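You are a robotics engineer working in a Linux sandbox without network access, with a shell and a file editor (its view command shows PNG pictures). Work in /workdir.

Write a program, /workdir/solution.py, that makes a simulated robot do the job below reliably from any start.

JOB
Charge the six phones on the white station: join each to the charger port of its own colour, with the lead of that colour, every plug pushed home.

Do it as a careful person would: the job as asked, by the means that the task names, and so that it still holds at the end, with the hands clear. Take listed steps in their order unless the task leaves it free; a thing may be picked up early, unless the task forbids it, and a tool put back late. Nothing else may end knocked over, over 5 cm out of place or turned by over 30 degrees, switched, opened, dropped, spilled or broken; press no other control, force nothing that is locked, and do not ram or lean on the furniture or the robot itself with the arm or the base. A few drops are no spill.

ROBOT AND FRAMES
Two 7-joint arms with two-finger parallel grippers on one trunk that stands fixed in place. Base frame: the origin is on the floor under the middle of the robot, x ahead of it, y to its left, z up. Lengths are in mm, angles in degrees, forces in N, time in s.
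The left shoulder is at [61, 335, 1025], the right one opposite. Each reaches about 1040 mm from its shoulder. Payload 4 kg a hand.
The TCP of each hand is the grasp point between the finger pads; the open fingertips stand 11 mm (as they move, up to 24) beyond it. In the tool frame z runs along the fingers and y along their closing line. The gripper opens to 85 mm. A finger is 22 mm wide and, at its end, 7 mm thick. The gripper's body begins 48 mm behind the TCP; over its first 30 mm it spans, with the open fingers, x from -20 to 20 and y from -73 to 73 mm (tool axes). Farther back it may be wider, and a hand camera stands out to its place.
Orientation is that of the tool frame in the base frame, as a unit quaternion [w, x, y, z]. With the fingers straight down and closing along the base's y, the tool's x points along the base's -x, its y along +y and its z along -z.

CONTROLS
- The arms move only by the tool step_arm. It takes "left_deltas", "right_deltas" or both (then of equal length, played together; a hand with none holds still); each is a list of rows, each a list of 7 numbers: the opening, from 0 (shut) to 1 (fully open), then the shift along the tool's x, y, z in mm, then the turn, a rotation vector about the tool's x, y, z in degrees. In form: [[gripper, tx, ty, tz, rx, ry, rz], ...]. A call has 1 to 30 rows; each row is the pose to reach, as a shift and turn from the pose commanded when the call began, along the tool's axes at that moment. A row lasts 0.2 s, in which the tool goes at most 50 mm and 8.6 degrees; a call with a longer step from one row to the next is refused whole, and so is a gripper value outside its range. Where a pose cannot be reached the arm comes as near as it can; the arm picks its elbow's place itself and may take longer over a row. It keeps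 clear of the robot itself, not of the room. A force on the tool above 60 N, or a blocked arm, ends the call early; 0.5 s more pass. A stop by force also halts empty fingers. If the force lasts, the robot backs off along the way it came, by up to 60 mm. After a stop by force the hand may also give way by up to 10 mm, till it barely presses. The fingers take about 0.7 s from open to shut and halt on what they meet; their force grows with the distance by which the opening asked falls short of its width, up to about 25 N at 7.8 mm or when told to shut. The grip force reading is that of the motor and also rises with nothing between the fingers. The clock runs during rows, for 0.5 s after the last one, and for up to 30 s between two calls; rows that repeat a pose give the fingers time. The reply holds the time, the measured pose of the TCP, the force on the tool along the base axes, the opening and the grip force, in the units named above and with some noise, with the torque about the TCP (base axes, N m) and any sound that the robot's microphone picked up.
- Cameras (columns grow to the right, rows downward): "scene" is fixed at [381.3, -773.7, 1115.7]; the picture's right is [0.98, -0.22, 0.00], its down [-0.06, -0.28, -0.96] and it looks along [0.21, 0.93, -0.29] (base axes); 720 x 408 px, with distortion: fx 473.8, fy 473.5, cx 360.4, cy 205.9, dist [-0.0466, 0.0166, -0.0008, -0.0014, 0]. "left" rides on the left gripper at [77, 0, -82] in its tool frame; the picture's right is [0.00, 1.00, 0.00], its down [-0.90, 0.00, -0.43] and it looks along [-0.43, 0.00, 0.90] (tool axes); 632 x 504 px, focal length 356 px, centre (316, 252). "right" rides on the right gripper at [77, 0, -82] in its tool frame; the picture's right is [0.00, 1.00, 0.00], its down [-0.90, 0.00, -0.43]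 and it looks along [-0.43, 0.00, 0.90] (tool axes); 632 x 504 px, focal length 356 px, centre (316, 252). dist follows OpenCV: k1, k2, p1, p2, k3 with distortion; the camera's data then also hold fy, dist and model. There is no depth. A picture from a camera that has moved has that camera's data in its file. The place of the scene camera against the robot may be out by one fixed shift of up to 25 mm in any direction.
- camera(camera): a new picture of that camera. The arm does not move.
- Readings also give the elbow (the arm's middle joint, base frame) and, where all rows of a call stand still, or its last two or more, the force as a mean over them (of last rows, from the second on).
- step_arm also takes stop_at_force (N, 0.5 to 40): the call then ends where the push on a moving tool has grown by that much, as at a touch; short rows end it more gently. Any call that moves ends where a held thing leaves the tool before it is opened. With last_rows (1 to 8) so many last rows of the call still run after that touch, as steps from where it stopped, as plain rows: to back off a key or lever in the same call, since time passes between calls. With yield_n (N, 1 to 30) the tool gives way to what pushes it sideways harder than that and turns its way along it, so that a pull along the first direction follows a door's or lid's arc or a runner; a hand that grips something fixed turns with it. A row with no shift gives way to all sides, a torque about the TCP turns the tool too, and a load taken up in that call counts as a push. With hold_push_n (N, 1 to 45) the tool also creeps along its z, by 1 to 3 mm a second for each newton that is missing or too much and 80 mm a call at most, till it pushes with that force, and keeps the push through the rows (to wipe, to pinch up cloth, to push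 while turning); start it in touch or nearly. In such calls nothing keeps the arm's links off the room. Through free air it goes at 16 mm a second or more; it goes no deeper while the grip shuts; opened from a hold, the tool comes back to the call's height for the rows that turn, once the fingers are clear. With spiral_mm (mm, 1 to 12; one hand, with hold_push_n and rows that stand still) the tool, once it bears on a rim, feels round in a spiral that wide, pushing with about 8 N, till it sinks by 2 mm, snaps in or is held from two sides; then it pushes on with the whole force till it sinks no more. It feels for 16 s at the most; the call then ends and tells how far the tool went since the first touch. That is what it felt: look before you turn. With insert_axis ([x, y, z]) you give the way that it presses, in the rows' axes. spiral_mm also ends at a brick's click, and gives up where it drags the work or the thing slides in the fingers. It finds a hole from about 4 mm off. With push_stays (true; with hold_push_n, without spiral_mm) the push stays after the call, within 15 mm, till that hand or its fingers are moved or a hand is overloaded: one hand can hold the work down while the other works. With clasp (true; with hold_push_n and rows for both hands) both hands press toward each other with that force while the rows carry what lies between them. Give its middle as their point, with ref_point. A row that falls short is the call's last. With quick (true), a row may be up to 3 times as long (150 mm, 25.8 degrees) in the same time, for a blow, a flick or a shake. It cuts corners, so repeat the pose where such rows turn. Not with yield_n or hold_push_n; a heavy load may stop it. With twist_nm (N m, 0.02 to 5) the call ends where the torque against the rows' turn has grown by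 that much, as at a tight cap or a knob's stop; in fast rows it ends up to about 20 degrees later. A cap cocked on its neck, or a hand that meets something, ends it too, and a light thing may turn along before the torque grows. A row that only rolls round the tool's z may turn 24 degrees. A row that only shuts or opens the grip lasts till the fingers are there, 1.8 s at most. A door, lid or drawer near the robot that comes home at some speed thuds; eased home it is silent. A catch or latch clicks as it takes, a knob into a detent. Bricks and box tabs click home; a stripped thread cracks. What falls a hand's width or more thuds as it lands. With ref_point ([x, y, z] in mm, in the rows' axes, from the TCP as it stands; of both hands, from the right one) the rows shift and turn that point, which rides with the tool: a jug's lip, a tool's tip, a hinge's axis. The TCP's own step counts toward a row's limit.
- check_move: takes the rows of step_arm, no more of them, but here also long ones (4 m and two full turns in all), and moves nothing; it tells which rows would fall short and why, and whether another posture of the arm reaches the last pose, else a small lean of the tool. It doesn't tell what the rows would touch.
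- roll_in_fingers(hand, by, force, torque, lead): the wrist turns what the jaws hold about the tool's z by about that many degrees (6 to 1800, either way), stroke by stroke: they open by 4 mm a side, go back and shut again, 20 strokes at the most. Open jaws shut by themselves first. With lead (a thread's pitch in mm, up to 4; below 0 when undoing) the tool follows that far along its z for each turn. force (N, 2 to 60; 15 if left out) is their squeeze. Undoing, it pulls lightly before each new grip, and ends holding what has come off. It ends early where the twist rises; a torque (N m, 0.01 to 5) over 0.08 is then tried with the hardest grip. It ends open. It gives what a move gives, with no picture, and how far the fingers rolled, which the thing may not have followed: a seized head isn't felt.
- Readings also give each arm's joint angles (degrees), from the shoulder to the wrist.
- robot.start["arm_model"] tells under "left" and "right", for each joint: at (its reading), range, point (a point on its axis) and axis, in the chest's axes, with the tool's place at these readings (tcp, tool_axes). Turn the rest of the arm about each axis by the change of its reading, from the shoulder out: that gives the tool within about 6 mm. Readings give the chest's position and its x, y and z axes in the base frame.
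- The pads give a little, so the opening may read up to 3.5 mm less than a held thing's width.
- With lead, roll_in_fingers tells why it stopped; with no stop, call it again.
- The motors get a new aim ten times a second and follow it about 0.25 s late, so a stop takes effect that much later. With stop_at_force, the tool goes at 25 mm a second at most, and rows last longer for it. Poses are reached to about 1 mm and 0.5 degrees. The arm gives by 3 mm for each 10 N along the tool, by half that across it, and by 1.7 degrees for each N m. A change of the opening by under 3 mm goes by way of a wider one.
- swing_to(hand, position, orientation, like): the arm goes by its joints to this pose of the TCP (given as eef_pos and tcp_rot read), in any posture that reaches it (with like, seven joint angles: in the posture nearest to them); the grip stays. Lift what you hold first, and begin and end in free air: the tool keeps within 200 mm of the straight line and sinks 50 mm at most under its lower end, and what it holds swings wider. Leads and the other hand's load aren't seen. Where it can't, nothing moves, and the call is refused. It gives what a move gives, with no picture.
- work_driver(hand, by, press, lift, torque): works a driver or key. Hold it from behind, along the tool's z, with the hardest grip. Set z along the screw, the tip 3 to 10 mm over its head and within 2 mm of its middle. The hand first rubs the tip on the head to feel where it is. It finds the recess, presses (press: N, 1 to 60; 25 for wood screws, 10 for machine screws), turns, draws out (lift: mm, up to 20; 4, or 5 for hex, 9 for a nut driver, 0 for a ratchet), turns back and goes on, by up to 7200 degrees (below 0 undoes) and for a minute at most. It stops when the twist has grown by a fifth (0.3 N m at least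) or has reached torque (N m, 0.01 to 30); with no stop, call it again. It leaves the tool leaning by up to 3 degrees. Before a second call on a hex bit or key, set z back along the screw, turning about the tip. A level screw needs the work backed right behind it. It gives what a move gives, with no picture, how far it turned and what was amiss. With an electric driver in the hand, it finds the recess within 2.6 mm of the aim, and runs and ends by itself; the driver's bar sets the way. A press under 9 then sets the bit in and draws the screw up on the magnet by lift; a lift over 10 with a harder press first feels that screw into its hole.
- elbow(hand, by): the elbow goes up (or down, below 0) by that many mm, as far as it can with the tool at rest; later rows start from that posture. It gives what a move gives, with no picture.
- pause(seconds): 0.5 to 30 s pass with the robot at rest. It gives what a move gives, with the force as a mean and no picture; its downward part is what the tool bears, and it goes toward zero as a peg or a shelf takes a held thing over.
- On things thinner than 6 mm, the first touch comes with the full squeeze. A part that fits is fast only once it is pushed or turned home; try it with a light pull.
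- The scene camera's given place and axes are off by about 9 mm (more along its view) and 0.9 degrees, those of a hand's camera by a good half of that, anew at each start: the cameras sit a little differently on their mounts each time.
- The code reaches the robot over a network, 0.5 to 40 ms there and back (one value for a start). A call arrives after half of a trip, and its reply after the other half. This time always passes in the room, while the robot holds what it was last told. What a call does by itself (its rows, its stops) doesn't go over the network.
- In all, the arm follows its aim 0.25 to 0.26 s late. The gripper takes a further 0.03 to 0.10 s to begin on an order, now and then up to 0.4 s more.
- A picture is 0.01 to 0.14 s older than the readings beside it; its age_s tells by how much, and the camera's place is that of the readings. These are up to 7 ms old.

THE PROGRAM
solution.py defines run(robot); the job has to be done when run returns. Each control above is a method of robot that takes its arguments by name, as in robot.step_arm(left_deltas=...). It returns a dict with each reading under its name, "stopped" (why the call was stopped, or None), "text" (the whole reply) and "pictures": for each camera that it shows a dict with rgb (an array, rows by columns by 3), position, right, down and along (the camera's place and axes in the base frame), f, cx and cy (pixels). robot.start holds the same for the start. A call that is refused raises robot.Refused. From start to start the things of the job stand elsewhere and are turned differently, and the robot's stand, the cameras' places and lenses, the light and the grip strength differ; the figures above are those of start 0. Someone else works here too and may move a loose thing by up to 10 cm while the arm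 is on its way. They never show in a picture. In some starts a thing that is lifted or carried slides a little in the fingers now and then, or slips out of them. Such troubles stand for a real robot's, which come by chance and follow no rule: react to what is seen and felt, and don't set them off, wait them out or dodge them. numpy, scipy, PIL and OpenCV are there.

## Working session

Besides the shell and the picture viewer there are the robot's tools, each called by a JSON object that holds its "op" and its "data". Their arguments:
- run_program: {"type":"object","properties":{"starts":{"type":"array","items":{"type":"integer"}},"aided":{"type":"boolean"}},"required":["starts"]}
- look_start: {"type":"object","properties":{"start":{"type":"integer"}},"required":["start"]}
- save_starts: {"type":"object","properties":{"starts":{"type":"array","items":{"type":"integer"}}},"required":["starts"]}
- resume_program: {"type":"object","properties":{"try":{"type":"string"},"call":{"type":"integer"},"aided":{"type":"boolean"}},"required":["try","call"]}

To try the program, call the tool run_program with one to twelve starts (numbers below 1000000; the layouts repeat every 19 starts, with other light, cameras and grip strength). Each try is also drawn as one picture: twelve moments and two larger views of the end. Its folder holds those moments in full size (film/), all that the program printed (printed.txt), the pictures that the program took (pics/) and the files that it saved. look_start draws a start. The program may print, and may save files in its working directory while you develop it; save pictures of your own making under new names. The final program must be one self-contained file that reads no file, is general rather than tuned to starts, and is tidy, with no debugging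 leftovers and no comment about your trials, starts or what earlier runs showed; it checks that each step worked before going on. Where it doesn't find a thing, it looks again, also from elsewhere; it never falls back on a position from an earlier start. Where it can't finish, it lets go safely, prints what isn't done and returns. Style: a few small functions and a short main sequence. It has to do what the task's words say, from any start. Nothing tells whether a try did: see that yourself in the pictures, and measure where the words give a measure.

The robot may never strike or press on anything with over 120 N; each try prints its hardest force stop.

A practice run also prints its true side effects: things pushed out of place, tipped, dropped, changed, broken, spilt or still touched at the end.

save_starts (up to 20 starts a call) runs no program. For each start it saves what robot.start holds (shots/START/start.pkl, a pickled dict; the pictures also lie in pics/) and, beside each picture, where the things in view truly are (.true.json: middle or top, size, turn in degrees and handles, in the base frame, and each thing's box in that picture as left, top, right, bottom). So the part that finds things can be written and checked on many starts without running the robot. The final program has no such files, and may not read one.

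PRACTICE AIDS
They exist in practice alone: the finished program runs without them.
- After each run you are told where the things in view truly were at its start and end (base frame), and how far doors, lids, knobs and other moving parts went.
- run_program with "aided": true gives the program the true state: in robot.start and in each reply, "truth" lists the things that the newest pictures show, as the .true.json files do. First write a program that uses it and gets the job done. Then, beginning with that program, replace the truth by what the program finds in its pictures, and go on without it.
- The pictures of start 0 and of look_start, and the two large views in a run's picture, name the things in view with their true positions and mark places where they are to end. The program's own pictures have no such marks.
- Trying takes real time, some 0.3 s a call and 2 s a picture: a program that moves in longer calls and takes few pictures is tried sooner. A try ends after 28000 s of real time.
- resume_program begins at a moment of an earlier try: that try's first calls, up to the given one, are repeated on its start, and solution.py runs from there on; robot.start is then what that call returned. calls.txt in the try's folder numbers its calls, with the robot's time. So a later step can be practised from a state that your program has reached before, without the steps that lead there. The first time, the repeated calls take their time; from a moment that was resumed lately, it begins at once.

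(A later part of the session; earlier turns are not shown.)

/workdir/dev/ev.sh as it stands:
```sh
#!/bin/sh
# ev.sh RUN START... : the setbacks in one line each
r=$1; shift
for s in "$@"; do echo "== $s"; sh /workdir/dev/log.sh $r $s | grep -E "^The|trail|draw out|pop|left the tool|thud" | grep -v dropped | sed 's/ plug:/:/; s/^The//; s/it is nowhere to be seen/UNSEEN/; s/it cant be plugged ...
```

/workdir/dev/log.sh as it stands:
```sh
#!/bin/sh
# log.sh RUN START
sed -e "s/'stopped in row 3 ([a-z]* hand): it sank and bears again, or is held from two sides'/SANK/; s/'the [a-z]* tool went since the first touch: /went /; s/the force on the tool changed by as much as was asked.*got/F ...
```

```bash
cd /workdir; sh dev/ev.sh 25 209 210 211 212 213 214 215 216 217 218 220 222
```

```text
== 209
DROP redL 2 9 -73. 101. 78. 0.0|DROP purpleS 2 3 -37. -135. 79. 0.0|DROP orangeS 2 8 -72. -65. 77. 0.0|
== 210
# 268 534.3 heard: thud|DROP pinkL 16 32 -110. 265. 331. 0.1|2 L pink: MISSED.|trail 6 14|2 L pink: MISSED.|trail 6 33|draw out 517. 406. 794. -31. -20. -0. 589. 283. 8|L pink: HOWLAY.|DROP pinkS 2 11 -54. 72. 77. 0.3|
== 211
DROP redL 2 7 -63. 101. 77. 0.0|DROP yellowS 16 7 -75. -105. 188. 0.0|# 161 320.3 heard: thud|DROP yellowS 16 40 -65. 192. 170. 0.2|L blue: HOWLAY.|
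== 212
# 124 250.5 heard: thud|DROP yellowS 16 13 -65. -66. 301. 0.0|DROP orangeL 2 0 -151. 73. 60. 0.0|# 256 514.3 heard: thud|DROP orangeL 2 13 -78. -58. 79. 0.0|
== 213
DROP redL 2 3 -88. 104. 76. 0.1|DROP yellowL 2 8 -49. 31. 79. 0.0|DROP yellowL 2 8 -71. 52. 79. 0.0|S pink: MISSED.|
== 214
DROP redS 2 12 -30. 174. 76. 0.0|2 S red: MISSED.|trail 6 45|draw out 656. 72. 792. -73. 0. 0. 655. 5. 829. 65|DROP orangeL 2 5 -122. 29. 78. 0.1|# 356 749.1 row 8 right: the held thing left the |L orange: it slipped out of the fingers.|# 426 921.8 heard: thud|DROP pinkL 16 57 -113. 30. 182. 0.0|L blue: HOWLAY.|
== 215
DROP yellowS 16 7 -76. -105. 189. 0.0|DROP orangeL 2 1 -147. 74. 78. 0.0|
== 216
DROP orangeL 2 17 -55. -101. 77. 0.0|
== 217
DROP redS 2 1 -34. 71. 78. 0.0|
== 218
DROP redS 2 0 -35. 71. 61. 0.2|DROP redS 1 0 2. 221. 56. 0.0|# 119 222.9 row 6 left: the held thing left the t|S red: it slipped out of the fingers.|DROP redL 2 2 -92. 105. 77. 0.0|2 S red: it didnt snap home.|2 S blue: UNSEEN.|trail 6 5|2 S blue: UNSEEN.|trail 6 45|draw out 648. 78. 832. -2. -20. 0. 579. 44. 824. |S blue: MISSED.|S blue: UNSEEN.|trail 6 14|2 S blue: UNSEEN.|trail 6 7|2 S blue: UNSEEN.|trail 6 7|S blue: UNSEEN.|S blue: it didnt find its port.|# 1181 1931.2 heard: pop|4 S blue: it didnt find its port.|
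== 220
DROP redS 2 11 -25. 174. 79. 0.1|DROP yellowS 16 8 -73. -100. 210. 0.2|# 221 462.3 heard: pop|DROP orangeS 2 18 -24. -222. 76. 0.0|2 S orange: MISSED.|trail 6 45|draw out 626. -290. 795. -45. -20. -0. 580. -236.|# 389 746.3 row 2 right: the held thing left the |S orange: MISSED.|3 S pink: OTHER.|S pink: SLID.|L red: it didnt snap home.|2 L red: MISSED.|L red: UNSEEN.|S red: MISSED.|L red: UNSEEN.|trail 6 45|draw out 645. -28. 817. -28. 0. 0. 599. 35. 825. |2 L red: UNSEEN.|trail 6 45|draw out 649. -28. 814. -25. 0. 0. 604. 35. 825. |2 L red: UNSEEN.|trail 6 45|draw out 649. -24. 814. -30. 0. 0. 609. 40. 825. |2 L red: UNSEEN.|trail 6 45|# 1265 2268.3 heard: pop row 6 left: the held thi|draw out 648. -23. 816. -43. 0. 0. 604. 40. 825. |L red: MISSED.|L red: SLID.|S yellow: it slipped out of the fingers.|2 S yellow: MISSED.|S yellow: UNSEEN.|S yellow: it is no longer where it was.|trail 6 45|draw out 644. -16. 813. 1. -20. 0. 578. -65. 824.|
== 222
DROP redL 2 5 -80. 102. 78. 0.0|DROP yellowS 1 2 -7. 131. 56. 0.1|2 S yellow: it is no longer where it was.|trail 6 28|S yellow: HOWLAY.|# 210 404.1 heard: thud row 5 right: the held thi|S yellow: MISSED.|S yellow: it is no longer where it was.|trail 6 45|draw out 574. 67. 796. 79. 0. 0. 605. 5. 825. 605|S yellow: HOWLAY.|S yellow: OTHER.|# 489 959 heard: thud|DROP blueS 16 34 -70. 262. 346. 0.0|
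```

```bash
cd /workdir; ls; ls dev; wc -l dev/p1_vision.py dev/p2_arm.py dev/p3_task.py; cat dev/build.sh
```

```text
dev
mont.py
pics
runs
shots
solution.py
start0
base0.py
base1.py
brief.py
build.sh
cal0.pkl
dbg.py
ed.py
ev.py
ev.sh
load.py
log.sh
missed.py
p1_v10.py
p1_v16.py
p1_v19.py
p1_v25.py
p1_vision.py
p2_arm.py
p2_v10.py
p2_v16.py
p2_v19.py
p2_v25.py
p3_old.py
p3_task.py
p3_v10.py
p3_v14.py
p3_v16.py
p3_v19.py
p3_v25.py
p8_drop.py
p8_hard.py
p9_debug.py
resume.py
show.py
t1.py
t10.py
t2.py
t3.py
t4.py
t5.py
t6.py
t7.py
t8.py
t9.py
tile.py
vis.py
vis_old.py
  475 dev/p1_vision.py
  143 dev/p2_arm.py
  605 dev/p3_task.py
 1223 total
cd /workdir
if [ "$1" = final ]; then cat dev/p1_vision.py dev/p2_arm.py dev/p3_task.py | grep -v '# debug$' > solution.py
else cat dev/p1_vision.py dev/p2_arm.py dev/p3_task.py dev/p9_debug.py > solution.py; fi
python3 -c "import solution"
```

```bash
cd /workdir; cat dev/p3_task.py
```

```text
# ---------------------------------------------------------------- the job

TRAVEL_HEIGHT, HANDOVER_HEIGHT, CARRY_HEIGHT, HOVER_HEIGHT, STANDOFF = 125.0, 115.0, 78.0, 60.0, 32.0
# From a held plug's middle to the tip of the other one when the lead hangs or trails.
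LEAD_REACH = 330.0
# While one plug goes in, the other stays as it lies if it is about this far along the station from that port.
EASY_SPAN = 160.0
HOME_WITHIN = 1.0
# How far a plug that is only partly in its port may hang down.
SAG = 4.0
CABLE_OPENING = 14.0
LEANS = 7, 15, 25, 35
# So many tries at one plug in a row; as many again follow after the other plugs.
TRIES = 8
PLUGS = list(itertools.product(COLOURS, BODY))
# A grasp's shift along the plug that puts the fingers on its sleeve and leaves its body to the other hand.
BY_SLEEVE = -27

Grasp = collections.namedtuple("Grasp", "cost hand opening shift firm")


def partner(key):
    return key[0], "small" if key[1] == "large" else "large"


def grasp_pose(kind, lean, shift=0):
    """The hand's pose in a plug's frame; with no shift the fingers end just behind the body's front."""
    tips = apply(frame(dip=-lean), fingers(0, 0))
    depth = 6 if shift == BY_SLEEVE else BODY[kind][2] / 2 + 1
    return frame((BODY[kind][0] / 2 - 2 + shift - tips[:, 0].max(), 0, -depth - tips[:, 2].min()), dip=-lean)


class Job:
    """Plugs and ports are named by (colour, kind).

    A plug is `in_port` once it has been put into its port and `seated` once it is home; a `doubted` port is
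    measured anew before it is used. `failures` counts a plug's failed tries, `misses` its failed grasps by
    their shift, and `stuck` its tries since the fingers last had hold of it.
    """

    def __init__(self, robot):
        self.arms = [Arm(robot, "right"), Arm(robot, "left")]
        self.ports, self.station, self.mat = {}, None, None
        self.troubles = Setback, robot.Refused
        self.last_seen, self.in_port, self.seated, self.doubted = {}, set(), set(), set()
        self.failures, self.misses, self.stuck = [collections.Counter() for _ in range(3)]
        self.held = self.last_overview = None

    # ------------------------------------------------------------ moving and looking

    @property
    def arm(self):
        return self.arms[0]

    def other(self, arm):
        return self.arms[arm is self.arm]

    def use(self, arm):
        """Makes this the working arm; the other one goes to rest."""
        if arm is not self.arm:
            self.travel(self.arm.rest)
            self.arms.reverse()
        return arm

    def aloft(self, pose, height=TRAVEL_HEIGHT):
        return pose if self.mat is None else raised(pose, max(0, self.mat + height - pose[2, 3]))

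    def over(self, hand):
        return self.arm.drawn_in(self.aloft(hand))

    def check_grip(self):
        if self.held is not None and self.arm.empty:
            raise Setback("it slipped out of the fingers")

    def move(self, *goals, **options):
        arrived = self.arm.go(*goals, **options)
        self.check_grip()
        if not arrived:
            raise Setback("the hand was stopped on its way")

    def travel(self, goal):
        self.move(self.over(self.arm.pose), self.over(goal), goal)

    def look_from(self, poses, arms=None):
        """A view from the first of these poses that is in reach."""
        for pose, arm in itertools.product(poses, arms or self.arms):
            if arm.spans(pose) and self.use(arm).reaches(pose):
                self.travel(pose)
                return arm.look()
        return None

    def overview(self, along, yaw=0):
        return self.look_from([facing(apply(self.station, [-75, along, 0]), 280, yaw, lean) for lean in (-5, 5)])

    # ------------------------------------------------------------ the station

    def look_round(self, target, far, arms=None):
        """Views of the target from several sides."""
        turns = (40, 25, 0), (0, 15, 28), (0, 35, 0), (0, 0, 0), (0, 15, -28), (-40, 25, 0)
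        views = [self.look_from([facing(target, far, yaw * k, 35 + (lean - 35) * k, roll * k)
                                 for k in (1, 0.8, 0.6, 0.4)], arms) for yaw, lean, roll in turns]
        return list(filter(None, views))

    def survey(self):
        """Finds all ports, and with them how the hand cameras sit."""
        views = []
        for x, z, far in ((490, 960, 210), (430, 930, 180), (550, 1000, 240)):
            with contextlib.suppress(Setback):
                for arm, y in itertools.product(list(self.arms), (240, 80)):
                    views += filter(None, [self.look_from([frame((x, y * arm.outward, z), dip=-20)], [arm])])
                station = station_frame(rough_ports(views))
                for arm in list(self.arms):
                    views += self.look_round(apply(station, [10, 125 * arm.outward, 45]), far, [arm])
                for _ in range(2):
                    ports = rough_ports(views)
                    sightings = sight_ports(views, ports)
                    error = adjust(sightings, ports, [arm.mount for arm in self.arms])
                station, counts = station_frame(ports), collections.Counter(key for _, key, _ in sightings)
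                print('survey', len(views), list(counts.values()), round(error, 2), origin(station))  # debug
                in_line = np.abs(within(station, list(ports.values()))[:, 0]).max() < 60
                if len(counts) == len(PLUGS) and in_line and error < 0.5:
                    self.ports, self.station, self.mat = ports, station, station[2, 3]
                    self.doubted = {key for key in PLUGS if counts[key] < 3}
                    return
        raise Setback("not all ports were found")

    def measure_port(self, key):
        """Finds one port's place anew; its phone may have shifted."""
        self.doubted.discard(key)
        views = self.look_round(self.ports[key], 200)
        for place in locate_slots(views, key[0]):
            sightings = [(view.place, view.rays(pixel))
                         for view, seen, pixel in sight_ports(views, {**self.ports, key: place}) if seen == key]
            if abs(place[2] - self.ports[key][2]) < 10 and len(sightings) > 2:
                print('  port was', self.ports[key], end=' ')  # debug
                self.ports[key] = meet(*map(np.array, zip(*sightings)))
                print('is', self.ports[key])  # debug
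                return

    def along(self, pose):
        return within(self.station, origin(pose))[1]

    def home(self, key):
        """A plug's pose when it is pushed home."""
        return frame(self.ports[key], angles(self.station)[0]) @ frame((-BODY[key[1]][0] / 2, 0, 0))

    def before_port(self, key, gap):
        return self.home(key) @ frame((-SHELL[key[1]] - gap, 0, 0))

    def past_home(self, key):
        """As far as the arm, which gives a little, has to aim a plug to push it home."""
        return self.home(key) @ frame((8, 0, 0))

    def clashes(self, key, points):
        """Whether any of the points is in the station, a phone or a plug (other than this one) in its port."""
        for other in self.ports:
            (x, y, z), half = within(self.home(other), points).T, BODY[other[1]] / 2 + 1
            solid = (x > half[0] - 2) & (np.abs(y) < 100) & (z < 18)
            if other != key and other in self.in_port:
                solid |= (np.abs(z) < half[2]) & (x > -half[0] - 9) & (np.abs(y) < np.where(x > -half[0], half[1], 3.5))
            if solid.any():
                return True
        return False

    def too_low(self, hand, opening):
        """How far the hand has to rise for its fingers to clear the mat."""
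        return max(0, self.mat + 0.7 - apply(hand, fingers(opening, 0))[:, 2].min())

    def has_room(self, key, hand, opening):
        camera, jaws = apply(hand @ CAMERA, 20 * CORNERS), apply(hand, fingers(opening))
        return camera[:, 2].min() > self.mat + 15 and not self.clashes(key, np.r_[jaws, camera])

    # ------------------------------------------------------------ the loose plugs

    def may_lie(self, place, slack=0):
        return -220 < within(self.station, place)[0] < slack - 6

    def note_plugs(self, view):
        self.last_overview = view
        for key in set(self.ports) - self.in_port:
            for score, pose in spot_plugs(view, key, self.mat, self.may_lie)[:1]:
                if score > 0.74:
                    self.last_seen[key] = pose

    def whereabouts(self, key):
        return self.home(key) if key in self.in_port else self.last_seen.get(key, self.home(key))

    def identify(self, key, views, near):
        """How like this plug, lying loose, the thing near that place is, and its pose."""
        score, pose = measure_plug(views, key, self.mat, near, 45)
        label = self.ports[key[0], "large"] + 12 * UP
        if score < 0.55 or not self.may_lie(origin(pose)) or distance(origin(pose), label) < 24:
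            return 0, None
        if any(distance(origin(pose), origin(self.home(other))) < 10 for other in self.ports):
            return 0, None
        rival = 0 if partner(key) in self.in_port else measure_plug(views, partner(key), self.mat, origin(pose), 10)[0]
        return (score, pose) if score > rival else (0, None)

    def candidates(self, key):
        """Looks over the mat, and closer at all that could be this plug; yields (likeness, pose, views)."""
        last = self.whereabouts(key)
        may_seem_to_lie = functools.partial(self.may_lie, slack=40 * (self.failures[key] > 1))
        for along in sorted([self.along(last), *range(-360, 361, 180)], key=lambda y: abs(y - self.along(last))):
            view = self.overview(along, (0, 25, -25)[self.failures[key] % 3])
            if not view:
                continue
            self.note_plugs(view)
            fits = spot_plugs(view, key, self.mat, may_seem_to_lie)
            for _, rough in sorted(fits, key=lambda fit: distance(origin(fit[1]), origin(last)) / 1000 - fit[0])[:3]:
                yaw = angles(rough)[0]
                side = 1 if (yaw > 0) == (abs(yaw) > 75) else -1
                close = self.look_from([facing(origin(rough), 200, side * turn, 15) for turn in (35, -35, 0)])
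                if close:
                    yield *self.identify(key, [view, close], origin(rough)), [view, close]

    def search(self, key):
        """A loose plug's pose, and an overview and a closer view that show it."""
        best = (0, None, None)
        for candidate in self.candidates(key):
            best = max(best, candidate, key=lambda find: find[0])
            if best[0] > 0.7:
                break
        if not best[0]:
            raise Setback("it is nowhere to be seen")
        self.last_seen[key] = best[1]
        return best[1:]

    def span(self, key):
        """How far along the station the lead's other plug lies from this one's port."""
        return self.along(self.whereabouts(partner(key))) - self.along(self.home(key))

    def urgency(self, key):
        """Orders the work so that no finished loop covers a loose plug or a free charger port."""
        here, there = self.along(self.home(key)), self.along(self.home(partner(key)))
        others = [other for other in set(self.ports) - self.seated if other[0] != key[0]]
        blocks = key[1] == "small" and any(
            other[1] == "large" and abs(self.along(self.home(other)) - here) < 20 for other in others)
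        sleeves = [self.along(self.whereabouts(other) @ frame((-25, 0, 0))) for other in others]
        covers = any(abs(sleeve - (here + there) / 2) < abs(here - there) / 2 + 30 for sleeve in sleeves)
        return (self.failures[key] // TRIES, blocks, partner(key) not in self.seated, covers,
                abs(abs(self.span(key)) - EASY_SPAN))

    # ------------------------------------------------------------ planning

    def mat_spots(self):
        return apply(self.station, np.mgrid[-115:-44:5, -310:311:5, 0:1].reshape(3, -1).T)

    def lay_out(self, key, plug, view, dip):
        """Plug poses that lift a lead until it hangs untwisted, then trail its other plug onto a clear spot."""
        side = np.sign(self.span(key))
        onward, yaw = -side * self.station[:3, 1], angles(self.station)[0] - 90 * side
        spots = self.mat_spots()
        off = np.abs((self.ports[key] - spots) @ onward - 220)
        spots = spots[off < off.min() + 45]
        room = clearance(view, key[0], spots + np.multiply.outer([-20, 0, 35], onward)[:, None]).min(0)
        spot = spots[np.argmax(room - 0.05 * within(self.station, spots)[:, 0] - 0.02 * spots @ onward)]
        top = frame(spot + 20 * onward + (LEAD_REACH + 25) * UP, yaw, dip)
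        lifted = frame(apply(self.station, [-85, self.along(plug), CARRY_HEIGHT + 20]), *angles(plug))
        turning = frame((origin(lifted) + origin(top)) / 2, (angles(plug)[0] + yaw) / 2, dip)
        arc = [frame(spot - 18 * onward + LEAD_REACH * (np.sin(a) * onward + np.cos(a) * UP), yaw, dip)
               for a in np.radians([14, 30, 46, 62, 75])]
        return [lifted, turning] + [top] * 8 + arc

    def routes(self, key, plug, view):
        """Ways to carry a plug to the front of its port, the best first; the empty one only picks it up."""
        direct = [self.aloft(pose, CARRY_HEIGHT) for pose in (plug, self.before_port(key, STANDOFF))]
        folded = distance(origin(plug), origin(self.whereabouts(partner(key)))) < EASY_SPAN
        if folded and abs(self.span(key)) > EASY_SPAN + 45:
            for dip in (-25, -5):
                yield self.lay_out(key, plug, view, dip) + direct[1:]
        yield direct
        yield []

    def grasps(self, key, plug, views):
        """Ways to grip a plug that keep the hand off solid things, those with the least in their way first."""
        yaw, dip, roll = angles(plug)
        on_side, roll = abs(roll) > 45, (roll + 45) % 90 - 45
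        follows = {0, np.clip(roll, -14, 14) * (abs(roll) > 7), -20, 20}
        # A plug that is loose in its port may stand askew; wide fingers pass it and set it straight.
        gaps = (30, 18, 8) if key in self.in_port else (8, 5)
        options = []
        for lean, shift, gap, follow in itertools.product((*LEANS, 0), (0, -5, BY_SLEEVE, 10), gaps, follows):
            opening = gap + (SLEEVE[1] + 2 if shift == BY_SLEEVE else BODY[key[1]][1])
            hand = frame(origin(plug), yaw, np.clip(dip, -25, 40), follow) @ grasp_pose(key[1], lean, shift)
            lacking = self.too_low(hand, opening)
            hand = hand @ frame(lacking / hand[2, 2] * UP)
            if not self.has_room(key, hand, opening):
                continue
            at_port = apply(self.before_port(key, 0) @ between(plug, hand), fingers(opening))
            square = not on_side and abs(roll - follow) <= abs(roll)
            firm = square and lean > 0 and -5 <= shift <= 0 and not self.clashes(key, at_port)
            in_the_way = cable_count(views, apply(hand, np.r_[fingers(opening, 36), fingers(opening - gap + 4, 6)]))
< truncated lines 295-308 >
...int('  trail', len(views), len(trail))  # debug
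        for index, lean in itertools.product(range(len(trail))[16:][-12:], (0, 20)):
            place, length = origin(trail[index]), index * CABLE_STEP
            hand = frame(place, (angles(trail[index])[0] + 90) % 180 - 90, -lean) @ frame((FINGERTIP - 6) * UP)
            hand = raised(hand, self.too_low(hand, CABLE_OPENING))
            gain = np.minimum(distance(spots, origin(trail[-1])), CABLE_LENGTH + 70 - length)
            strain = np.maximum(distance(spots, origin(trail[0])) + 35 - length, 0)
            spot = spots[np.argmax(gain - 5 * strain - 0.3 * distance(spots, origin(trail[index - 12])))]
            if self.has_room(key, hand, 2 * CABLE_OPENING):
                cost = cable_count(views[::2], apply(hand, fingers(CABLE_OPENING, 36))) - 0.5 * length
                pulls.append((cost, hand, frame(spot - place) @ hand))
        return sorted(pulls, key=lambda pull: pull[0])

    def serves(self, arm, key):
        """The leans of the hand with which this arm can push that plug home."""
        return [lean for lean in LEANS if arm.spans(self.past_home(key) @ grasp_pose(key[1], lean))]

    def plan(self, key, plug, routes, views=()):
        """The best grasp and route that an arm reaches; that arm becomes the working one."""
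        grasps = self.grasps(key, plug, views)
        firm = [grasp for grasp in grasps if grasp.firm and (key in self.in_port or grasp.cost < grasps[0].cost + 12)]
        for route in routes:
            poses = [raised(plug, HOVER_HEIGHT), plug] + route + [self.past_home(key)] * bool(route)
            ways = [(grasp, [pose @ between(plug, grasp.hand) for pose in poses])
                    for grasp in (firm if route else grasps)]
            options = {arm: [(grasp, way) for grasp, way in ways if arm.spans(*way)] for arm in self.arms}
            able = [arm for arm in self.arms if options[arm]]
            if route:
                able.sort(key=lambda arm: options[arm][0][0].cost + 2 * (arm is not self.arm))
            else:
                able.sort(key=lambda arm: options[arm][0][0].cost + 15 * (not self.serves(self.other(arm), key)))
            for arm in able:
                for grasp, way in options[arm][:20]:
                    if self.use(arm).reaches(*way):
                        print('  route', len(route))  # debug
                        return grasp, route
        raise Setback("no hand reaches it")

    # ------------------------------------------------------------ handling a plug

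    def hover(self, hand, opening):
        self.arm.opening = opening
        above = hand @ frame(HOVER_HEIGHT * UP)
        if distance(origin(self.arm.pose), origin(above)) > 50:
            self.travel(above)
        else:
            self.move(above, step=15)

    def grip(self, key, plug, grasp):
        """Lowers the hand round a plug and shuts it; tells whether it holds the plug as planned."""
        self.hover(grasp.hand, grasp.opening)
        width = self.arm.pinch(grasp.hand)
        good = abs(width - (SLEEVE[1] - 1 if grasp.shift == BY_SLEEVE else BODY[key[1]][1])) < 1.8
        print('  grip', self.arm.side, grasp[2:], round(grasp.cost), angles(between(plug, grasp.hand)).round(), 'short', within(grasp.hand, origin(self.arm.pose)).round(1), width)  # debug
        self.misses[key, grasp.shift] += not good
        if width < 1.5:
            raise Setback("the fingers missed it")
        self.held, self.stuck[key] = self.arm.in_fingers(plug), 0
        return good

    def hand_for(self, *poses):
        return [pose @ np.linalg.inv(self.held) for pose in poses]

    def meeting_pose(self, key, apart):
        """A pose of the held plug that both hands reach when they are rolled that far apart."""
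        giver, taker = self.arms
        x, y, z = origin(self.aloft(self.before_port(key, 70), HANDOVER_HEIGHT))
        for share, split in itertools.product((1, 0.8, 0.6), (0.5, 0.4, 0.6)):
            plug = frame((x, share * y, z), roll=split * apart)
            if taker.spans(plug @ grasp_pose(key[1], 7)) and giver.reaches(*self.hand_for(plug)):
                return plug
        raise Setback("the hands can't meet")

    def hand_over(self, key):
        """Passes a plug that is held by its sleeve to the other hand, which takes it by its narrow sides."""
        giver, taker = self.arms
        roll = angles(self.held)[2]
        apart = giver.outward * (giver.outward * roll % 180)
        self.held = self.held @ frame(roll=apart - roll)
        self.move(self.over(giver.pose), step=15)
        self.move(*self.hand_for(self.meeting_pose(key, apart)), step=15)
        plug = giver.pose @ self.held
        leans = self.serves(taker, key)
        hand = plug @ grasp_pose(key[1], min(leans, default=7))
        beside = hand @ frame(HOVER_HEIGHT * UP)
        taker.opening = BODY[key[1]][1] + 9
        taken = (taker.reaches(beside, hand) and taker.go(beside)
                 and abs(taker.pinch(hand) - BODY[key[1]][1]) < 1.8)
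        print('  hand over', round(apart), leans, taken, taker.width)  # debug
        if taken:
            self.held = taker.in_fingers(plug)
            self.arms.reverse()
        idle = self.arms[1]
        idle.grip(BODY[key[1]][1] + 9)
        idle.go(idle.pose @ frame(HOVER_HEIGHT * UP), idle.rest, step=20)
        if not (taken and leans):
            raise Setback("the other hand couldn't take it to its port")
        self.move(*self.hand_for(self.aloft(self.before_port(key, STANDOFF), CARRY_HEIGHT)), step=15)

    def fetch(self, key):
        """Picks a loose plug up and carries it to its port."""
        if key in self.doubted:
            self.measure_port(key)
        plug, views = self.search(key)
        level = frame(origin(plug), *angles(plug)[:2])
        grasp, _ = self.plan(key, level, self.routes(key, level, views[0]))
        self.hover(grasp.hand, grasp.opening)
        views.append(self.arm.look())
        _, plug = measure_plug(views, key, self.mat, origin(plug), 12)
        if plug is None or overlap(views[-1], key, plug[None]) < 0.5:
            raise Setback("it is no longer where it was")
        grasp, route = self.plan(key, plug, self.routes(key, plug, views[0]), views)
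        good = self.grip(key, plug, grasp)
        self.move(self.arm.pose @ frame(20 * UP), step=5, stop_at_force=6)
        if good and route:
            self.move(*self.hand_for(*route), step=20)
        elif good and grasp.shift == BY_SLEEVE and abs(angles(self.held)[2]) > 65:
            self.misses[key, BY_SLEEVE] += 0.5
            self.hand_over(key)
        else:
            raise Setback("it can't be plugged in from how it lay")

    def aim(self, key):
        """Brings the held plug's tip up to its port, after a look at how it sits in the fingers."""
        self.move(*self.hand_for(self.before_port(key, STANDOFF)), step=5, stop_at_force=8)
        self.held = self.held @ check_hold(self.arm.look(), key, self.arm.pose @ self.held)
        for gap in (12, 3):
            self.move(*self.hand_for(self.before_port(key, gap)), step=5, stop_at_force=8)

    def push(self, key, rows, **options):
        """Pushes the held plug into its port; tells whether it snapped, and how far it then stands out."""
        inward = between(self.arm.pose @ TOOL, self.station)[:3, 0].tolist()
        reply = self.arm.step([self.arm.pose] * rows, hold_push_n=20, insert_axis=inward, **options)
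        self.check_grip()
        return "snap" in (reply.get("heard") or ""), -within(self.home(key), origin(self.arm.pose @ self.held))[0]

    def let_go(self, key):
        self.arm.grip(BODY[key[1]][1] + 7)
        self.held = None
        clear = self.arm.pose @ frame(30 * UP)
        self.arm.go(clear, self.over(clear), step=15)

    def set_down(self, key):
        """Lays the held plug on a clear spot in reach, with its lead drawn out behind it."""
        arm, other = self.arm, origin(self.whereabouts(partner(key)))
        here = origin(arm.pose @ self.held)
        arm.go(self.over(raised(arm.pose, 10)), step=15)
        spots = self.mat_spots()
        shoulders = arm.shoulder, min((arm.shoulder for arm in self.arms), key=lambda s: distance(s, self.ports[key]))
        strain = np.max([distance(spots, other) - 240] + [distance(spots, s) - arm.span for s in shoulders], 0)
        room = np.max([clearance(view, key[0], spots) for view in (arm.look(), self.last_overview)], 0)
        merit = (np.minimum(room, 30) - 0.5 * np.maximum(strain, 0)
                 - 0.05 * distance(spots, here) + 0.15 * np.minimum(distance(spots, other), 200))
        spot = spots[merit.argmax()]
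        heading = np.clip(np.degrees(np.arctan2(*(spot - other)[1::-1])), -90, 90)
        for place, share in itertools.product((spot, here), (1, 0.5, 0)):
            hand = frame(place, share * heading, -np.clip(angles(self.held)[1], 0, 15)) @ frame(-origin(self.held))
            lowest = apply(hand, np.r_[fingers(BODY[key[1]][1] + 7), apply(self.held, CORNERS * BODY[key[1]] / 2)])
            hand = raised(hand, self.mat + 1 - lowest[:, 2].min())
            if arm.reaches(raised(hand, CARRY_HEIGHT), hand):
                print('  set down at', place, heading, merit.max())  # debug
                if arm.go(raised(hand, CARRY_HEIGHT), step=15):
                    arm.go(hand, step=5, stop_at_force=4)
                return

    def draw_out(self, key):
        """Draws a plug that can't be made out or gripped into the open by its cable."""
        for (_, hand, goal), arm in itertools.product(self.cable_pulls(key), list(self.arms)):
            if arm.spans(hand, goal) and self.use(arm).reaches(hand @ frame(HOVER_HEIGHT * UP), hand, goal):
                self.hover(hand, CABLE_OPENING)
                if arm.pinch(hand) > 0.8:
                    arm.go(raised(hand, 15), goal, step=5, stop_at_force=3)
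                    self.last_seen[key] = hand
                print('  draw out', origin(hand).round(), angles(hand).round(), origin(goal).round(), origin(arm.pose).round(), arm.width)  # debug
                self.let_go(key)
                return

    def inspect(self, key):
        """How far a plug stands out of its port; None if it isn't there. Keeps in_port and seated up to date."""
        gaps = []
        for yaw in (0, 25, -25):
            view = self.look_from([facing(origin(self.home(key)), 170, yaw, lean) for lean in (5, 15, 25)])
            if view and (gap := standing_out(view, key, self.home(key))) is not None:
                gaps.append(gap)
                if max(gaps) < HOME_WITHIN:
                    break
        gap = statistics.median_low(gaps) if gaps else None
        print('  inspect', key, gap and round(gap, 1))  # debug
        if gap is None:
            self.in_port.discard(key)
            self.doubted.add(key)
        if gap is None or gap > HOME_WITHIN:
            self.seated.discard(key)
        return gap

    def seat(self, key, half_in):
        """Pushes the held plug home and lets go of it."""
        self.in_port.add(key)
        self.last_seen.pop(key, None)
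        snapped, out = self.push(key, 3, spiral_mm=4)
        if not snapped and 0 < out < SHELL[key[1]] - 2:
            snapped, out = self.push(key, 12)
        print('  pushed', snapped, out.round(1))  # debug
        if not (half_in or snapped or -2.5 < out < SHELL[key[1]] - 2):
            self.in_port.remove(key)
            self.doubted.add(key)
            self.arm.go(*self.hand_for(self.before_port(key, STANDOFF)), step=8)
            raise Setback("it didn't find its port")
        if out < -6:  # its phone has slid back
            self.ports[key] = self.ports[key] - (out + 2) * self.station[:3, 0]
        self.let_go(key)
        if not (snapped or half_in and out < HOME_WITHIN):
            raise Setback("it didn't snap home")
        self.seated.add(key)

    # ------------------------------------------------------------ the course of the work

    def plug_in(self, key):
        gap = self.inspect(key) if key in self.in_port else None
        if gap is None:
            self.fetch(key)
            self.aim(key)
        else:
            plug = self.home(key) @ frame((-gap, 0, -SAG))
            self.grip(key, plug, self.plan(key, plug, [[plug]])[0])
        self.seat(key, half_in=gap is not None)

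    def unstick(self, key):
        """Changes something after tries in which the fingers didn't get hold of a plug."""
        del self.stuck[key]
        if key in self.in_port:
            self.in_port.remove(key)
            self.doubted.add(key)
        else:
            self.draw_out(key)

    def recover(self, key):
        """Leaves the hand empty and above everything after a setback."""
        self.failures[key] += 1
        if self.held is not None and key not in self.in_port:
            if not self.arm.empty:
                self.set_down(key)
            self.last_seen[key] = self.arm.pose @ self.held
        self.let_go(key)

    def limber_up(self):
        for arm in self.arms:
            if not arm.nimble and arm.go(arm.drawn_in(self.aloft(arm.pose, TRAVEL_HEIGHT + 60))):
                arm.take_posture()

    def work(self):
        """Plugs in all that isn't seated, as far as the tries allowed go."""
        while todo := [key for key in PLUGS if key not in self.seated and self.failures[key] < 2 * TRIES]:
            key = min(todo, key=self.urgency)
            try:
                self.limber_up()
                if self.stuck[key] > 1:
                    self.unstick(key)
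                self.stuck[key] += 1
                self.plug_in(key)
            except self.troubles as trouble:
                print(f"The {key[1]} {key[0]} plug: {trouble}.")
                self.recover(key)

    def verify(self):
        """Looks at every seated plug; tells whether they all still are."""
        before = sorted(self.seated, key=lambda key: self.along(self.home(key)))
        for key in before:
            with contextlib.suppress(*self.troubles):
                self.inspect(key)
        return len(self.seated) == len(before)

    def prepare(self):
        for arm in self.arms:
            arm.take_posture()
        self.survey()
        with contextlib.suppress(Setback):
            for view in filter(None, map(self.overview, (-180, 180))):
                self.note_plugs(view)

    def withdraw(self):
        self.arm.go(self.over(self.arm.pose), self.arm.rest)


def run(robot):
    job = Job(robot)
    try:
        job.prepare()
        for _ in range(3):
            job.work()
            if job.verify():
                break
    except job.troubles as trouble:
        print(f"Giving up: {trouble}.")
    job.station is not None and job.overview(0)  # debug
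    job.withdraw()
    left = [f"{kind} {colour} plug" for colour, kind in PLUGS if (colour, kind) not in job.seated]
    print("Not plugged in: " + ", ".join(left) + "." if left else "All twelve plugs are pushed home.")
```

```bash
cd /workdir; sed -n 292,312p dev/p3_task.py; cat dev/log.sh; cat dev/ev.sh; sh dev/log.sh 25 218 | cut -c1-170 | head -230
```

```text
            square = not on_side and abs(roll - follow) <= abs(roll)
            firm = square and lean > 0 and -5 <= shift <= 0 and not self.clashes(key, at_port)
            in_the_way = cable_count(views, apply(hand, np.r_[fingers(opening, 36), fingers(opening - gap + 4, 6)]))
            detour = 0.5 * abs(shift) if firm else 15 + 0.3 * lean if shift == BY_SLEEVE else 35
            cost = (in_the_way / 3 + detour + 0.2 * lean - gap + 0.5 * abs(roll - follow) + 0.5 * lacking ** 2
                    + 12 * self.misses[key, shift])
            options.append(Grasp(cost, hand, opening, shift, firm))
        return sorted(options, key=lambda grasp: grasp.cost)

    def cable_pulls(self, key):
        """Ways to pull a plug's cable that leave it slack at the other plug, as (cost, hand, goal), the best first."""
        start, spots = self.whereabouts(partner(key)), self.mat_spots() + 40 * UP
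        views = self.look_round(apply(self.station, [-25, self.along(start), 30]), 260)
        turns = [0] if partner(key) in self.in_port else range(0, 360, 10)
        trails = [follow_cable(views, key[0], start @ frame(yaw=turn), self.mat) for turn in turns if views]
        trail, pulls = max(trails, key=len, default=[]), []
        print('  trail', len(views), len(trail))  # debug
        for index, lean in itertools.product(range(len(trail))[16:][-12:], (0, 20)):
            place, length = origin(trail[index]), index * CABLE_STEP
            hand = frame(place, (angles(trail[index])[0] + 90) % 180 - 90, -lean) @ frame((FINGERTIP - 6) * UP)
            hand = raised(hand, self.too_low(hand, CABLE_OPENING))
#!/bin/sh
# log.sh RUN START
sed -e "s/'stopped in row 3 ([a-z]* hand): it sank and bears again, or is held from two sides'/SANK/; s/'the [a-z]* tool went since the first touch: /went /; s/the force on the tool changed by as much as was asked.*got/FORCE/; s/ step_arm//; s/np.float64//; s/[][(),']//g; s/  */ /g; s/\.0 / /g; s/ large/L/; s/ small/S/; s/stopped in row/row/; s/ hand:/:/; s/measure/m/; s/ t=[0-9.]*//" /workdir/runs/$(printf %03d $1)_start$2/log.txt | grep -v "recover\|pushed True" | cut -c1-150
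#!/bin/sh
# ev.sh RUN START... : the setbacks in one line each
r=$1; shift
for s in "$@"; do echo "== $s"; sh /workdir/dev/log.sh $r $s | grep -E "^The|trail|draw out|pop|left the tool|thud" | grep -v dropped | sed 's/ plug:/:/; s/^The//; s/it is nowhere to be seen/UNSEEN/; s/it cant be plugged in from how it lay/HOWLAY/; s/the fingers missed it/MISSED/; s/the hand was stopped on its way/STOPPED/; s/no hand reaches it/NOREACH/; s/the other hand couldnt take it to its port/OTHER/; s/it has slid in the fingers/SLID/' | cut -c1-50 | uniq -c | sed 's/^ *//; s/^1 *//' | tr '\n' '|'; echo; done
4 v=0 survey
survey 16 8 12 13 9 10 13 9 11 8 11 9 7 0.11 685.36 43.62 767.68
61 v=18 plug_in redS
 route 2
 m 19 20 21 redS 0.9 651.1 116.1 772. 90.3 0. 3.5 651 115 771 90 0
 route 2
 grip left 20.5 0 True -5 0. -7. -3. short -1.1 0.9 0.4 12.4
The DROP redS 2 0 -35. 71. 61. 0.2
TheS red plug: dropped.
80 v=21 plug_in redS
 route 2
 m 22 23 24 redS 0.86 650.9 115.5 772.2 91.1 -0.6 2.7 651 114 771 91 0
 route 2
 grip left 20.5 0 True -5 0. -7. -3. short -0.1 0.9 0.5 12.1
 hold -1.3 -2 0.3 0.02
The DROP redS 1 0 2. 221. 56. 0.0
TheS red plug: dropped.
103 v=25 plug_in redS
 route 2
 m 26 27 28 redS 0.89 668.7 240.3 773. 5.1 4.5 -5.6 667 240 772 5 5
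 route 2
 grip left 20.5 0 True 0 -3. -25. 6. short -0.5 -0.6 0.1 12.8
 # 119 222.9 row 6 left: the held thing left the tool
TheS red plug: it slipped out of the fingers.
121 v=28 plug_in redL
 m 29 30 redS 0.79 587.7 151.1 778.9 -91.2 -2.4 -3.8 667 240 772 4 5
 route 2
 m 29 30 31 redL 0.94 590.9 150. 772.6 -89.8 -0.1 0. 591 150 772 -90 0
 route 2
 grip left 24 0 True -6 0. -7. -0. short -0. -0.4 0.1 16.0
The DROP redL 2 2 -92. 105. 77. 0.0
TheL red plug: dropped.
140 v=31 plug_in redS
 route 2
 m 32 33 34 redS 0.9 668.4 232.9 772.7 4.3 4.7 -1.7 666 232 773 4 5
 route 2
 grip left 20.5 0 True -1 -1. -25. 2. short 1.3 0.8 -0.2 12.8
 hold -0.6 2 -0.3 0.02
 # 161 301.8 went 6.3 -0.7 1.2 heard: snap SANK
163 v=35 plug_in redL
 route 2
 m 36 37 38 redL 0.93 598.4 143. 772. -94.1 0.8 -0.4 598 143 772 -94 0
 route 2
 grip left 24 0 True -6 -0. -7. 0. short -0. -0.5 0.6 16.0
 hold 1.2 1 2.2 0.02
 # 184 347.6 went 7.7 -0.4 1.1 heard: snap SANK
186 v=39 plug_in yellowS
 route 16
 m 40 41 42 yellowS 0.88 577.8 -97.6 773. 89.6 0.7 -5.2 578 -98 771 90 0
 route 16
 grip right 20.5 0 True 0 -2. -25. 6. short -0.6 0.5 0.3 12.3
 hold -0.1 4 -1.2 0.01
 # 210 407.3 right hand out of reach approached as far as the arm can: row 3 row 3: joint 4 at its end 1 is at the shoulder; short by 0 mm and 0 degre
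212 v=43 plug_in yellowL
 route 2
 m 44 45 46 yellowL 0.92 642. -25.9 772.9 -91.3 0.4 -0.2 642 -26 772 -92 0
 route 2
 grip left 24 0 True -6 -0. -7. 0. short -0.1 -0.4 0.3 16.2
 hold -0.3 1 0.6 0.02
 # 234 457.3 went 8 -0.2 1.2 heard: snap SANK
236 v=47 plug_in purpleL
 m 48 49 purpleS 0.75 606.5 -97.1 780. 87.1 5.3 -5.6 650 -98 771 90 0
 route 2
 m 48 49 50 purpleL 0.92 610. -95.5 772.9 89.9 0.4 0.4 610 -95 772 90 0
 route 2
 grip right 24 0 True -6 0. -7. -0. short 1.2 -0.6 0.3 15.9
 hold 0.8 0 1.9 0.04
 # 258 507.3 went 8.3 0.3 1.7 heard: snap SANK
260 v=51 plug_in purpleS
 route 2
 m 52 53 54 purpleS 0.88 644.2 -92.8 772.3 48.8 0.6 -2.3 643 -94 771 49 0
 route 2
 grip right 20.5 0 True -5 -0. -7. 2. short -0.9 -0.2 0.3 12.2
 hold -0.5 2 1.1 0.04
 # 281 544.4 went 6.5 0.6 1.1 heard: snap SANK
283 v=55 plug_in orangeL
 route 2
 m 56 57 58 orangeL 0.91 539.1 118.4 772.4 89.8 0.1 0.3 
 route 2
 grip left 24 0 True -6 0. -7. -0. short 0.6 -0.5 -0.1 15.8
 hold -0.4 -1 0.1 0.02
 # 305 597.1 went 8.1 -0.8 1.3 heard: snap SANK
307 v=59 plug_in orangeS
 route 2
 m 60 61 62 orangeS 0.88 575.8 97.1 772.7 88.9 1.6 -3.2 
 route 2
 grip right 20.5 0 True -5 -0. -7. 3. short -0.1 -0.5 0.2 12.3
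 hold -0.6 2 -0.4 0.02
 # 329 653.8 went 6.8 -1.4 0.4 heard: snap SANK
331 v=63 plug_in pinkL
 route 16
 m 64 65 66 pinkL 0.9 539.7 331.3 772.2 89.8 0.1 -1.3 539 331 772 90 0
 route 16
 grip left 24 0 True -5 -0. -7. 1. short -0.2 1. 0.1 16.1
 hold 0.5 3 0.1 0.07
 # 355 728.9 went 8.5 0.9 1.2 heard: snap SANK
357 v=67 plug_in blueS
 route 16
 m 68 69 70 blueS 0.87 651.8 329.3 771.9 89.4 0.9 0.5 651 328 771 90 0
 route 2
 grip left 20.5 0 True -6 0. -7. -1. short -0.5 0.3 0.5 12.4
 hold -1.3 -2 -0.6 0.02
 # 402 772.7 went 7.1 0.8 1.4 heard: snap SANK
404 v=71 plug_in blueL
 route 2
 m 72 73 74 blueL 0.9 587.2 338.1 776.1 69. 1.7 37.7 587 338 776 -111 0
 route 2
 grip left 24 0 True 6 3. -6. -24. short -0.7 -1.1 1.2 17.6
 hold 1.4 7 1 0.04
 # 425 822.7 went 8.1 -0.7 0.6 heard: snap SANK
427 v=75 plug_in pinkS
 route 2
 m 76 77 78 pinkS 0.9 558.4 334.5 772.9 93.9 -2.3 -0.3 558 333 772 93 0
 route 2
 grip left 20.5 0 True -6 -0. -7. 0. short 0.5 -0. 0.1 13.3
 hold -1 -7 0.7 0.03
 # 448 863.8 left hand out of reach approached as far as the arm can: row 3 row 3: joint 4 at its end 1 is at the shoulder; short by 0 mm and 0 degree
 inspect orangeS -1.2
 inspect purpleL -1.1
 inspect purpleS -1.4
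 inspect orangeL -1.0
 inspect pinkS -1.1
 inspect blueL -0.7
 inspect pinkL -0.7
 inspect blueS 18.8
 inspect redL -1.0
 inspect yellowS -1.4
 inspect yellowL -0.8
 inspect redS 17.7
500 v=95 plug_in redS
 inspect redS 18.0
 route 1
 grip left 42.5 0 True -29 0. -7. -0. short -0.2 -0.4 0.7 12.4
 # 515 950.8 went 4.5 3.1 0.2
 pushed False 13.4
TheS red plug: it didnt snap home.
519 v=98 plug_in redS
 inspect redS 35.8
 route 1
 grip left 42.5 0 True -29 0. -7. -0. short 0.4 -1.3 -0.1 2.8
 # 534 989 went 1.7 2.8 -3.0
 pushed False 32.7
TheS red plug: it didnt snap home.
538 v=101 plug_in redS
 inspect redS -1.4
 route 1
 grip left 42.5 -5 True -26 0. -7. -0. short 0.4 0.2 -0.2 12.5
 # 547 1021 went 0.6 -0.8 -0.2
 pushed False -1.9
549 v=102 plug_in blueS
 inspect blueS -1.2
 route 1
 grip left 42.5 -5 True -26 0. -7. -0. short -0.5 0.5 -0.1 12.8
 # 558 1047.7 went -0.9 -9.4 4.9
 pushed False -0.5
 inspect orangeS -1.5
 inspect purpleL -1.5
 inspect purpleS -1.4
 inspect orangeL -1.4
 inspect pinkS -1.5
 inspect blueL -1.6
 inspect pinkL -1.2
 inspect blueS None
 inspect redL -1.3
 inspect yellowS -2.2
 inspect yellowL -1.7
 inspect redS -2.0
604 v=117 plug_in blueS
TheS blue plug: it is nowhere to be seen.
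645 v=129 plug_in blueS
 m 133 134 blueS 0 None 696 78 827 1 0
 m 133 135 blueS 0 None 696 78 827 1 0
TheS blue plug: it is nowhere to be seen.
 trail 6 5
694 v=143 plug_in blueS
 m 145 146 blueS 0.68 694.9 18.8 805.4 78.6 12.7 47.4 696 78 827 1 0
 m 147 148 blueS 0 None 696 78 827 1 0
 m 149 150 blueS 0.66 686.7 15. 814.5 43.5 44.2 34.2 696 78 827 1 0
 m 149 151 blueS 0.62 696.8 23.9 802.8 30.5 41.6 22.1 696 78 827 1 0
TheS blue plug: it is nowhere to be seen.
729 v=153 plug_in blueS
 m 154 155 blueS 0.65 695.3 18.6 805.4 86.3 4.3 45.8 696 78 827 1 0
 m 156 157 blueS 0 None 696 78 827 1 0
 m 156 158 blueS 0 None 696 78 827 1 0
 m 159 160 blueS 0 None 696 78 827 1 0
 m 161 162 blueS 0.59 695.7 16.9 804. 109.9 -22.1 45. 696 78 827 1 0
 m 161 163 blueS 0 None 696 78 827 1 0
TheS blue plug: it is nowhere to be seen.
 trail 6 45
 draw out 648. 78. 832. -2. -20. 0. 579. 44. 824. 580. 45. 826. 2.3
798 v=171 plug_in blueS
 m 172 173 blueS 0 None 629 60 790 17 -19
 m 174 175 blueS 0 None 629 60 790 17 -19
 m 177 178 blueS 0.65 630.8 60.4 791.3 -161. 17.5 7.9 629 60 790 17 -19
 m 177 179 blueS 0 None 629 60 790 17 -19
 m 177 180 blueS 0 None 629 60 790 17 -19
 m 182 183 blueS 0.54 674.1 7.4 790.5 2.4 -0.9 8. 629 60 790 17 -19
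 route 2
 m 177 178 184 blueS 0.61 630.9 60.2 791.1 -160.3 17.3 8.2 629 60 790 17 -19
 route 2
 # 849 1450.3 "row 5 left: FORCE"
 grip left 20.5 0 True -2 0. -7. -0. short 1.5 1.1 3.9 0.0
TheS blue plug: the fingers missed it.
852 v=184 plug_in blueS
 m 186 187 blueS 0 None 628 60 787 18 -17
 m 189 190 blueS 0.64 690.4 17.8 809.6 48.3 41.1 36.3 628 60 787 18 -17
TheS blue plug: it is nowhere to be seen.
 trail 6 14
900 v=198 plug_in blueS
 m 199 200 blueS 0.61 675.5 -0.7 799.8 -19.1 -38.5 -88.8 628 60 787 18 -17
 m 199 201 blueS 0 None 628 60 787 18 -17
 m 202 203 blueS 0 None 628 60 787 18 -17
 m 202 204 blueS 0 None 628 60 787 18 -17
 m 205 206 blueS 0 None 628 60 787 18 -17
 m 207 208 blueS 0.57 675.1 -0.1 801.4 4.4 0.1 4.6 628 60 787 18 -17
TheS blue plug: it is nowhere to be seen.
941 v=210 plug_in blueS
 m 211 212 blueS 0 None 628 60 787 18 -17
 m 211 213 blueS 0 None 628 60 787 18 -17
 m 214 215 blueS 0 None 628 60 787 18 -17
 m 217 218 blueS 0 None 628 60 787 18 -17
 m 217 219 blueS 0 None 628 60 787 18 -17
 m 221 222 blueS 0.1 644.1 48.3 758.5 -164.1 11.7 33.7 628 60 787 18 -17
TheS blue plug: it is nowhere to be seen.
 trail 6 7
1002 v=228 plug_in blueS
 m 231 232 blueS 0 None 628 60 787 18 -17
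 m 233 234 blueS 0.64 699.4 19.6 800. 101.8 -14.2 32.3 628 60 787 18 -17
TheS blue plug: it is nowhere to be seen.
1031 v=236 plug_in blueS
```

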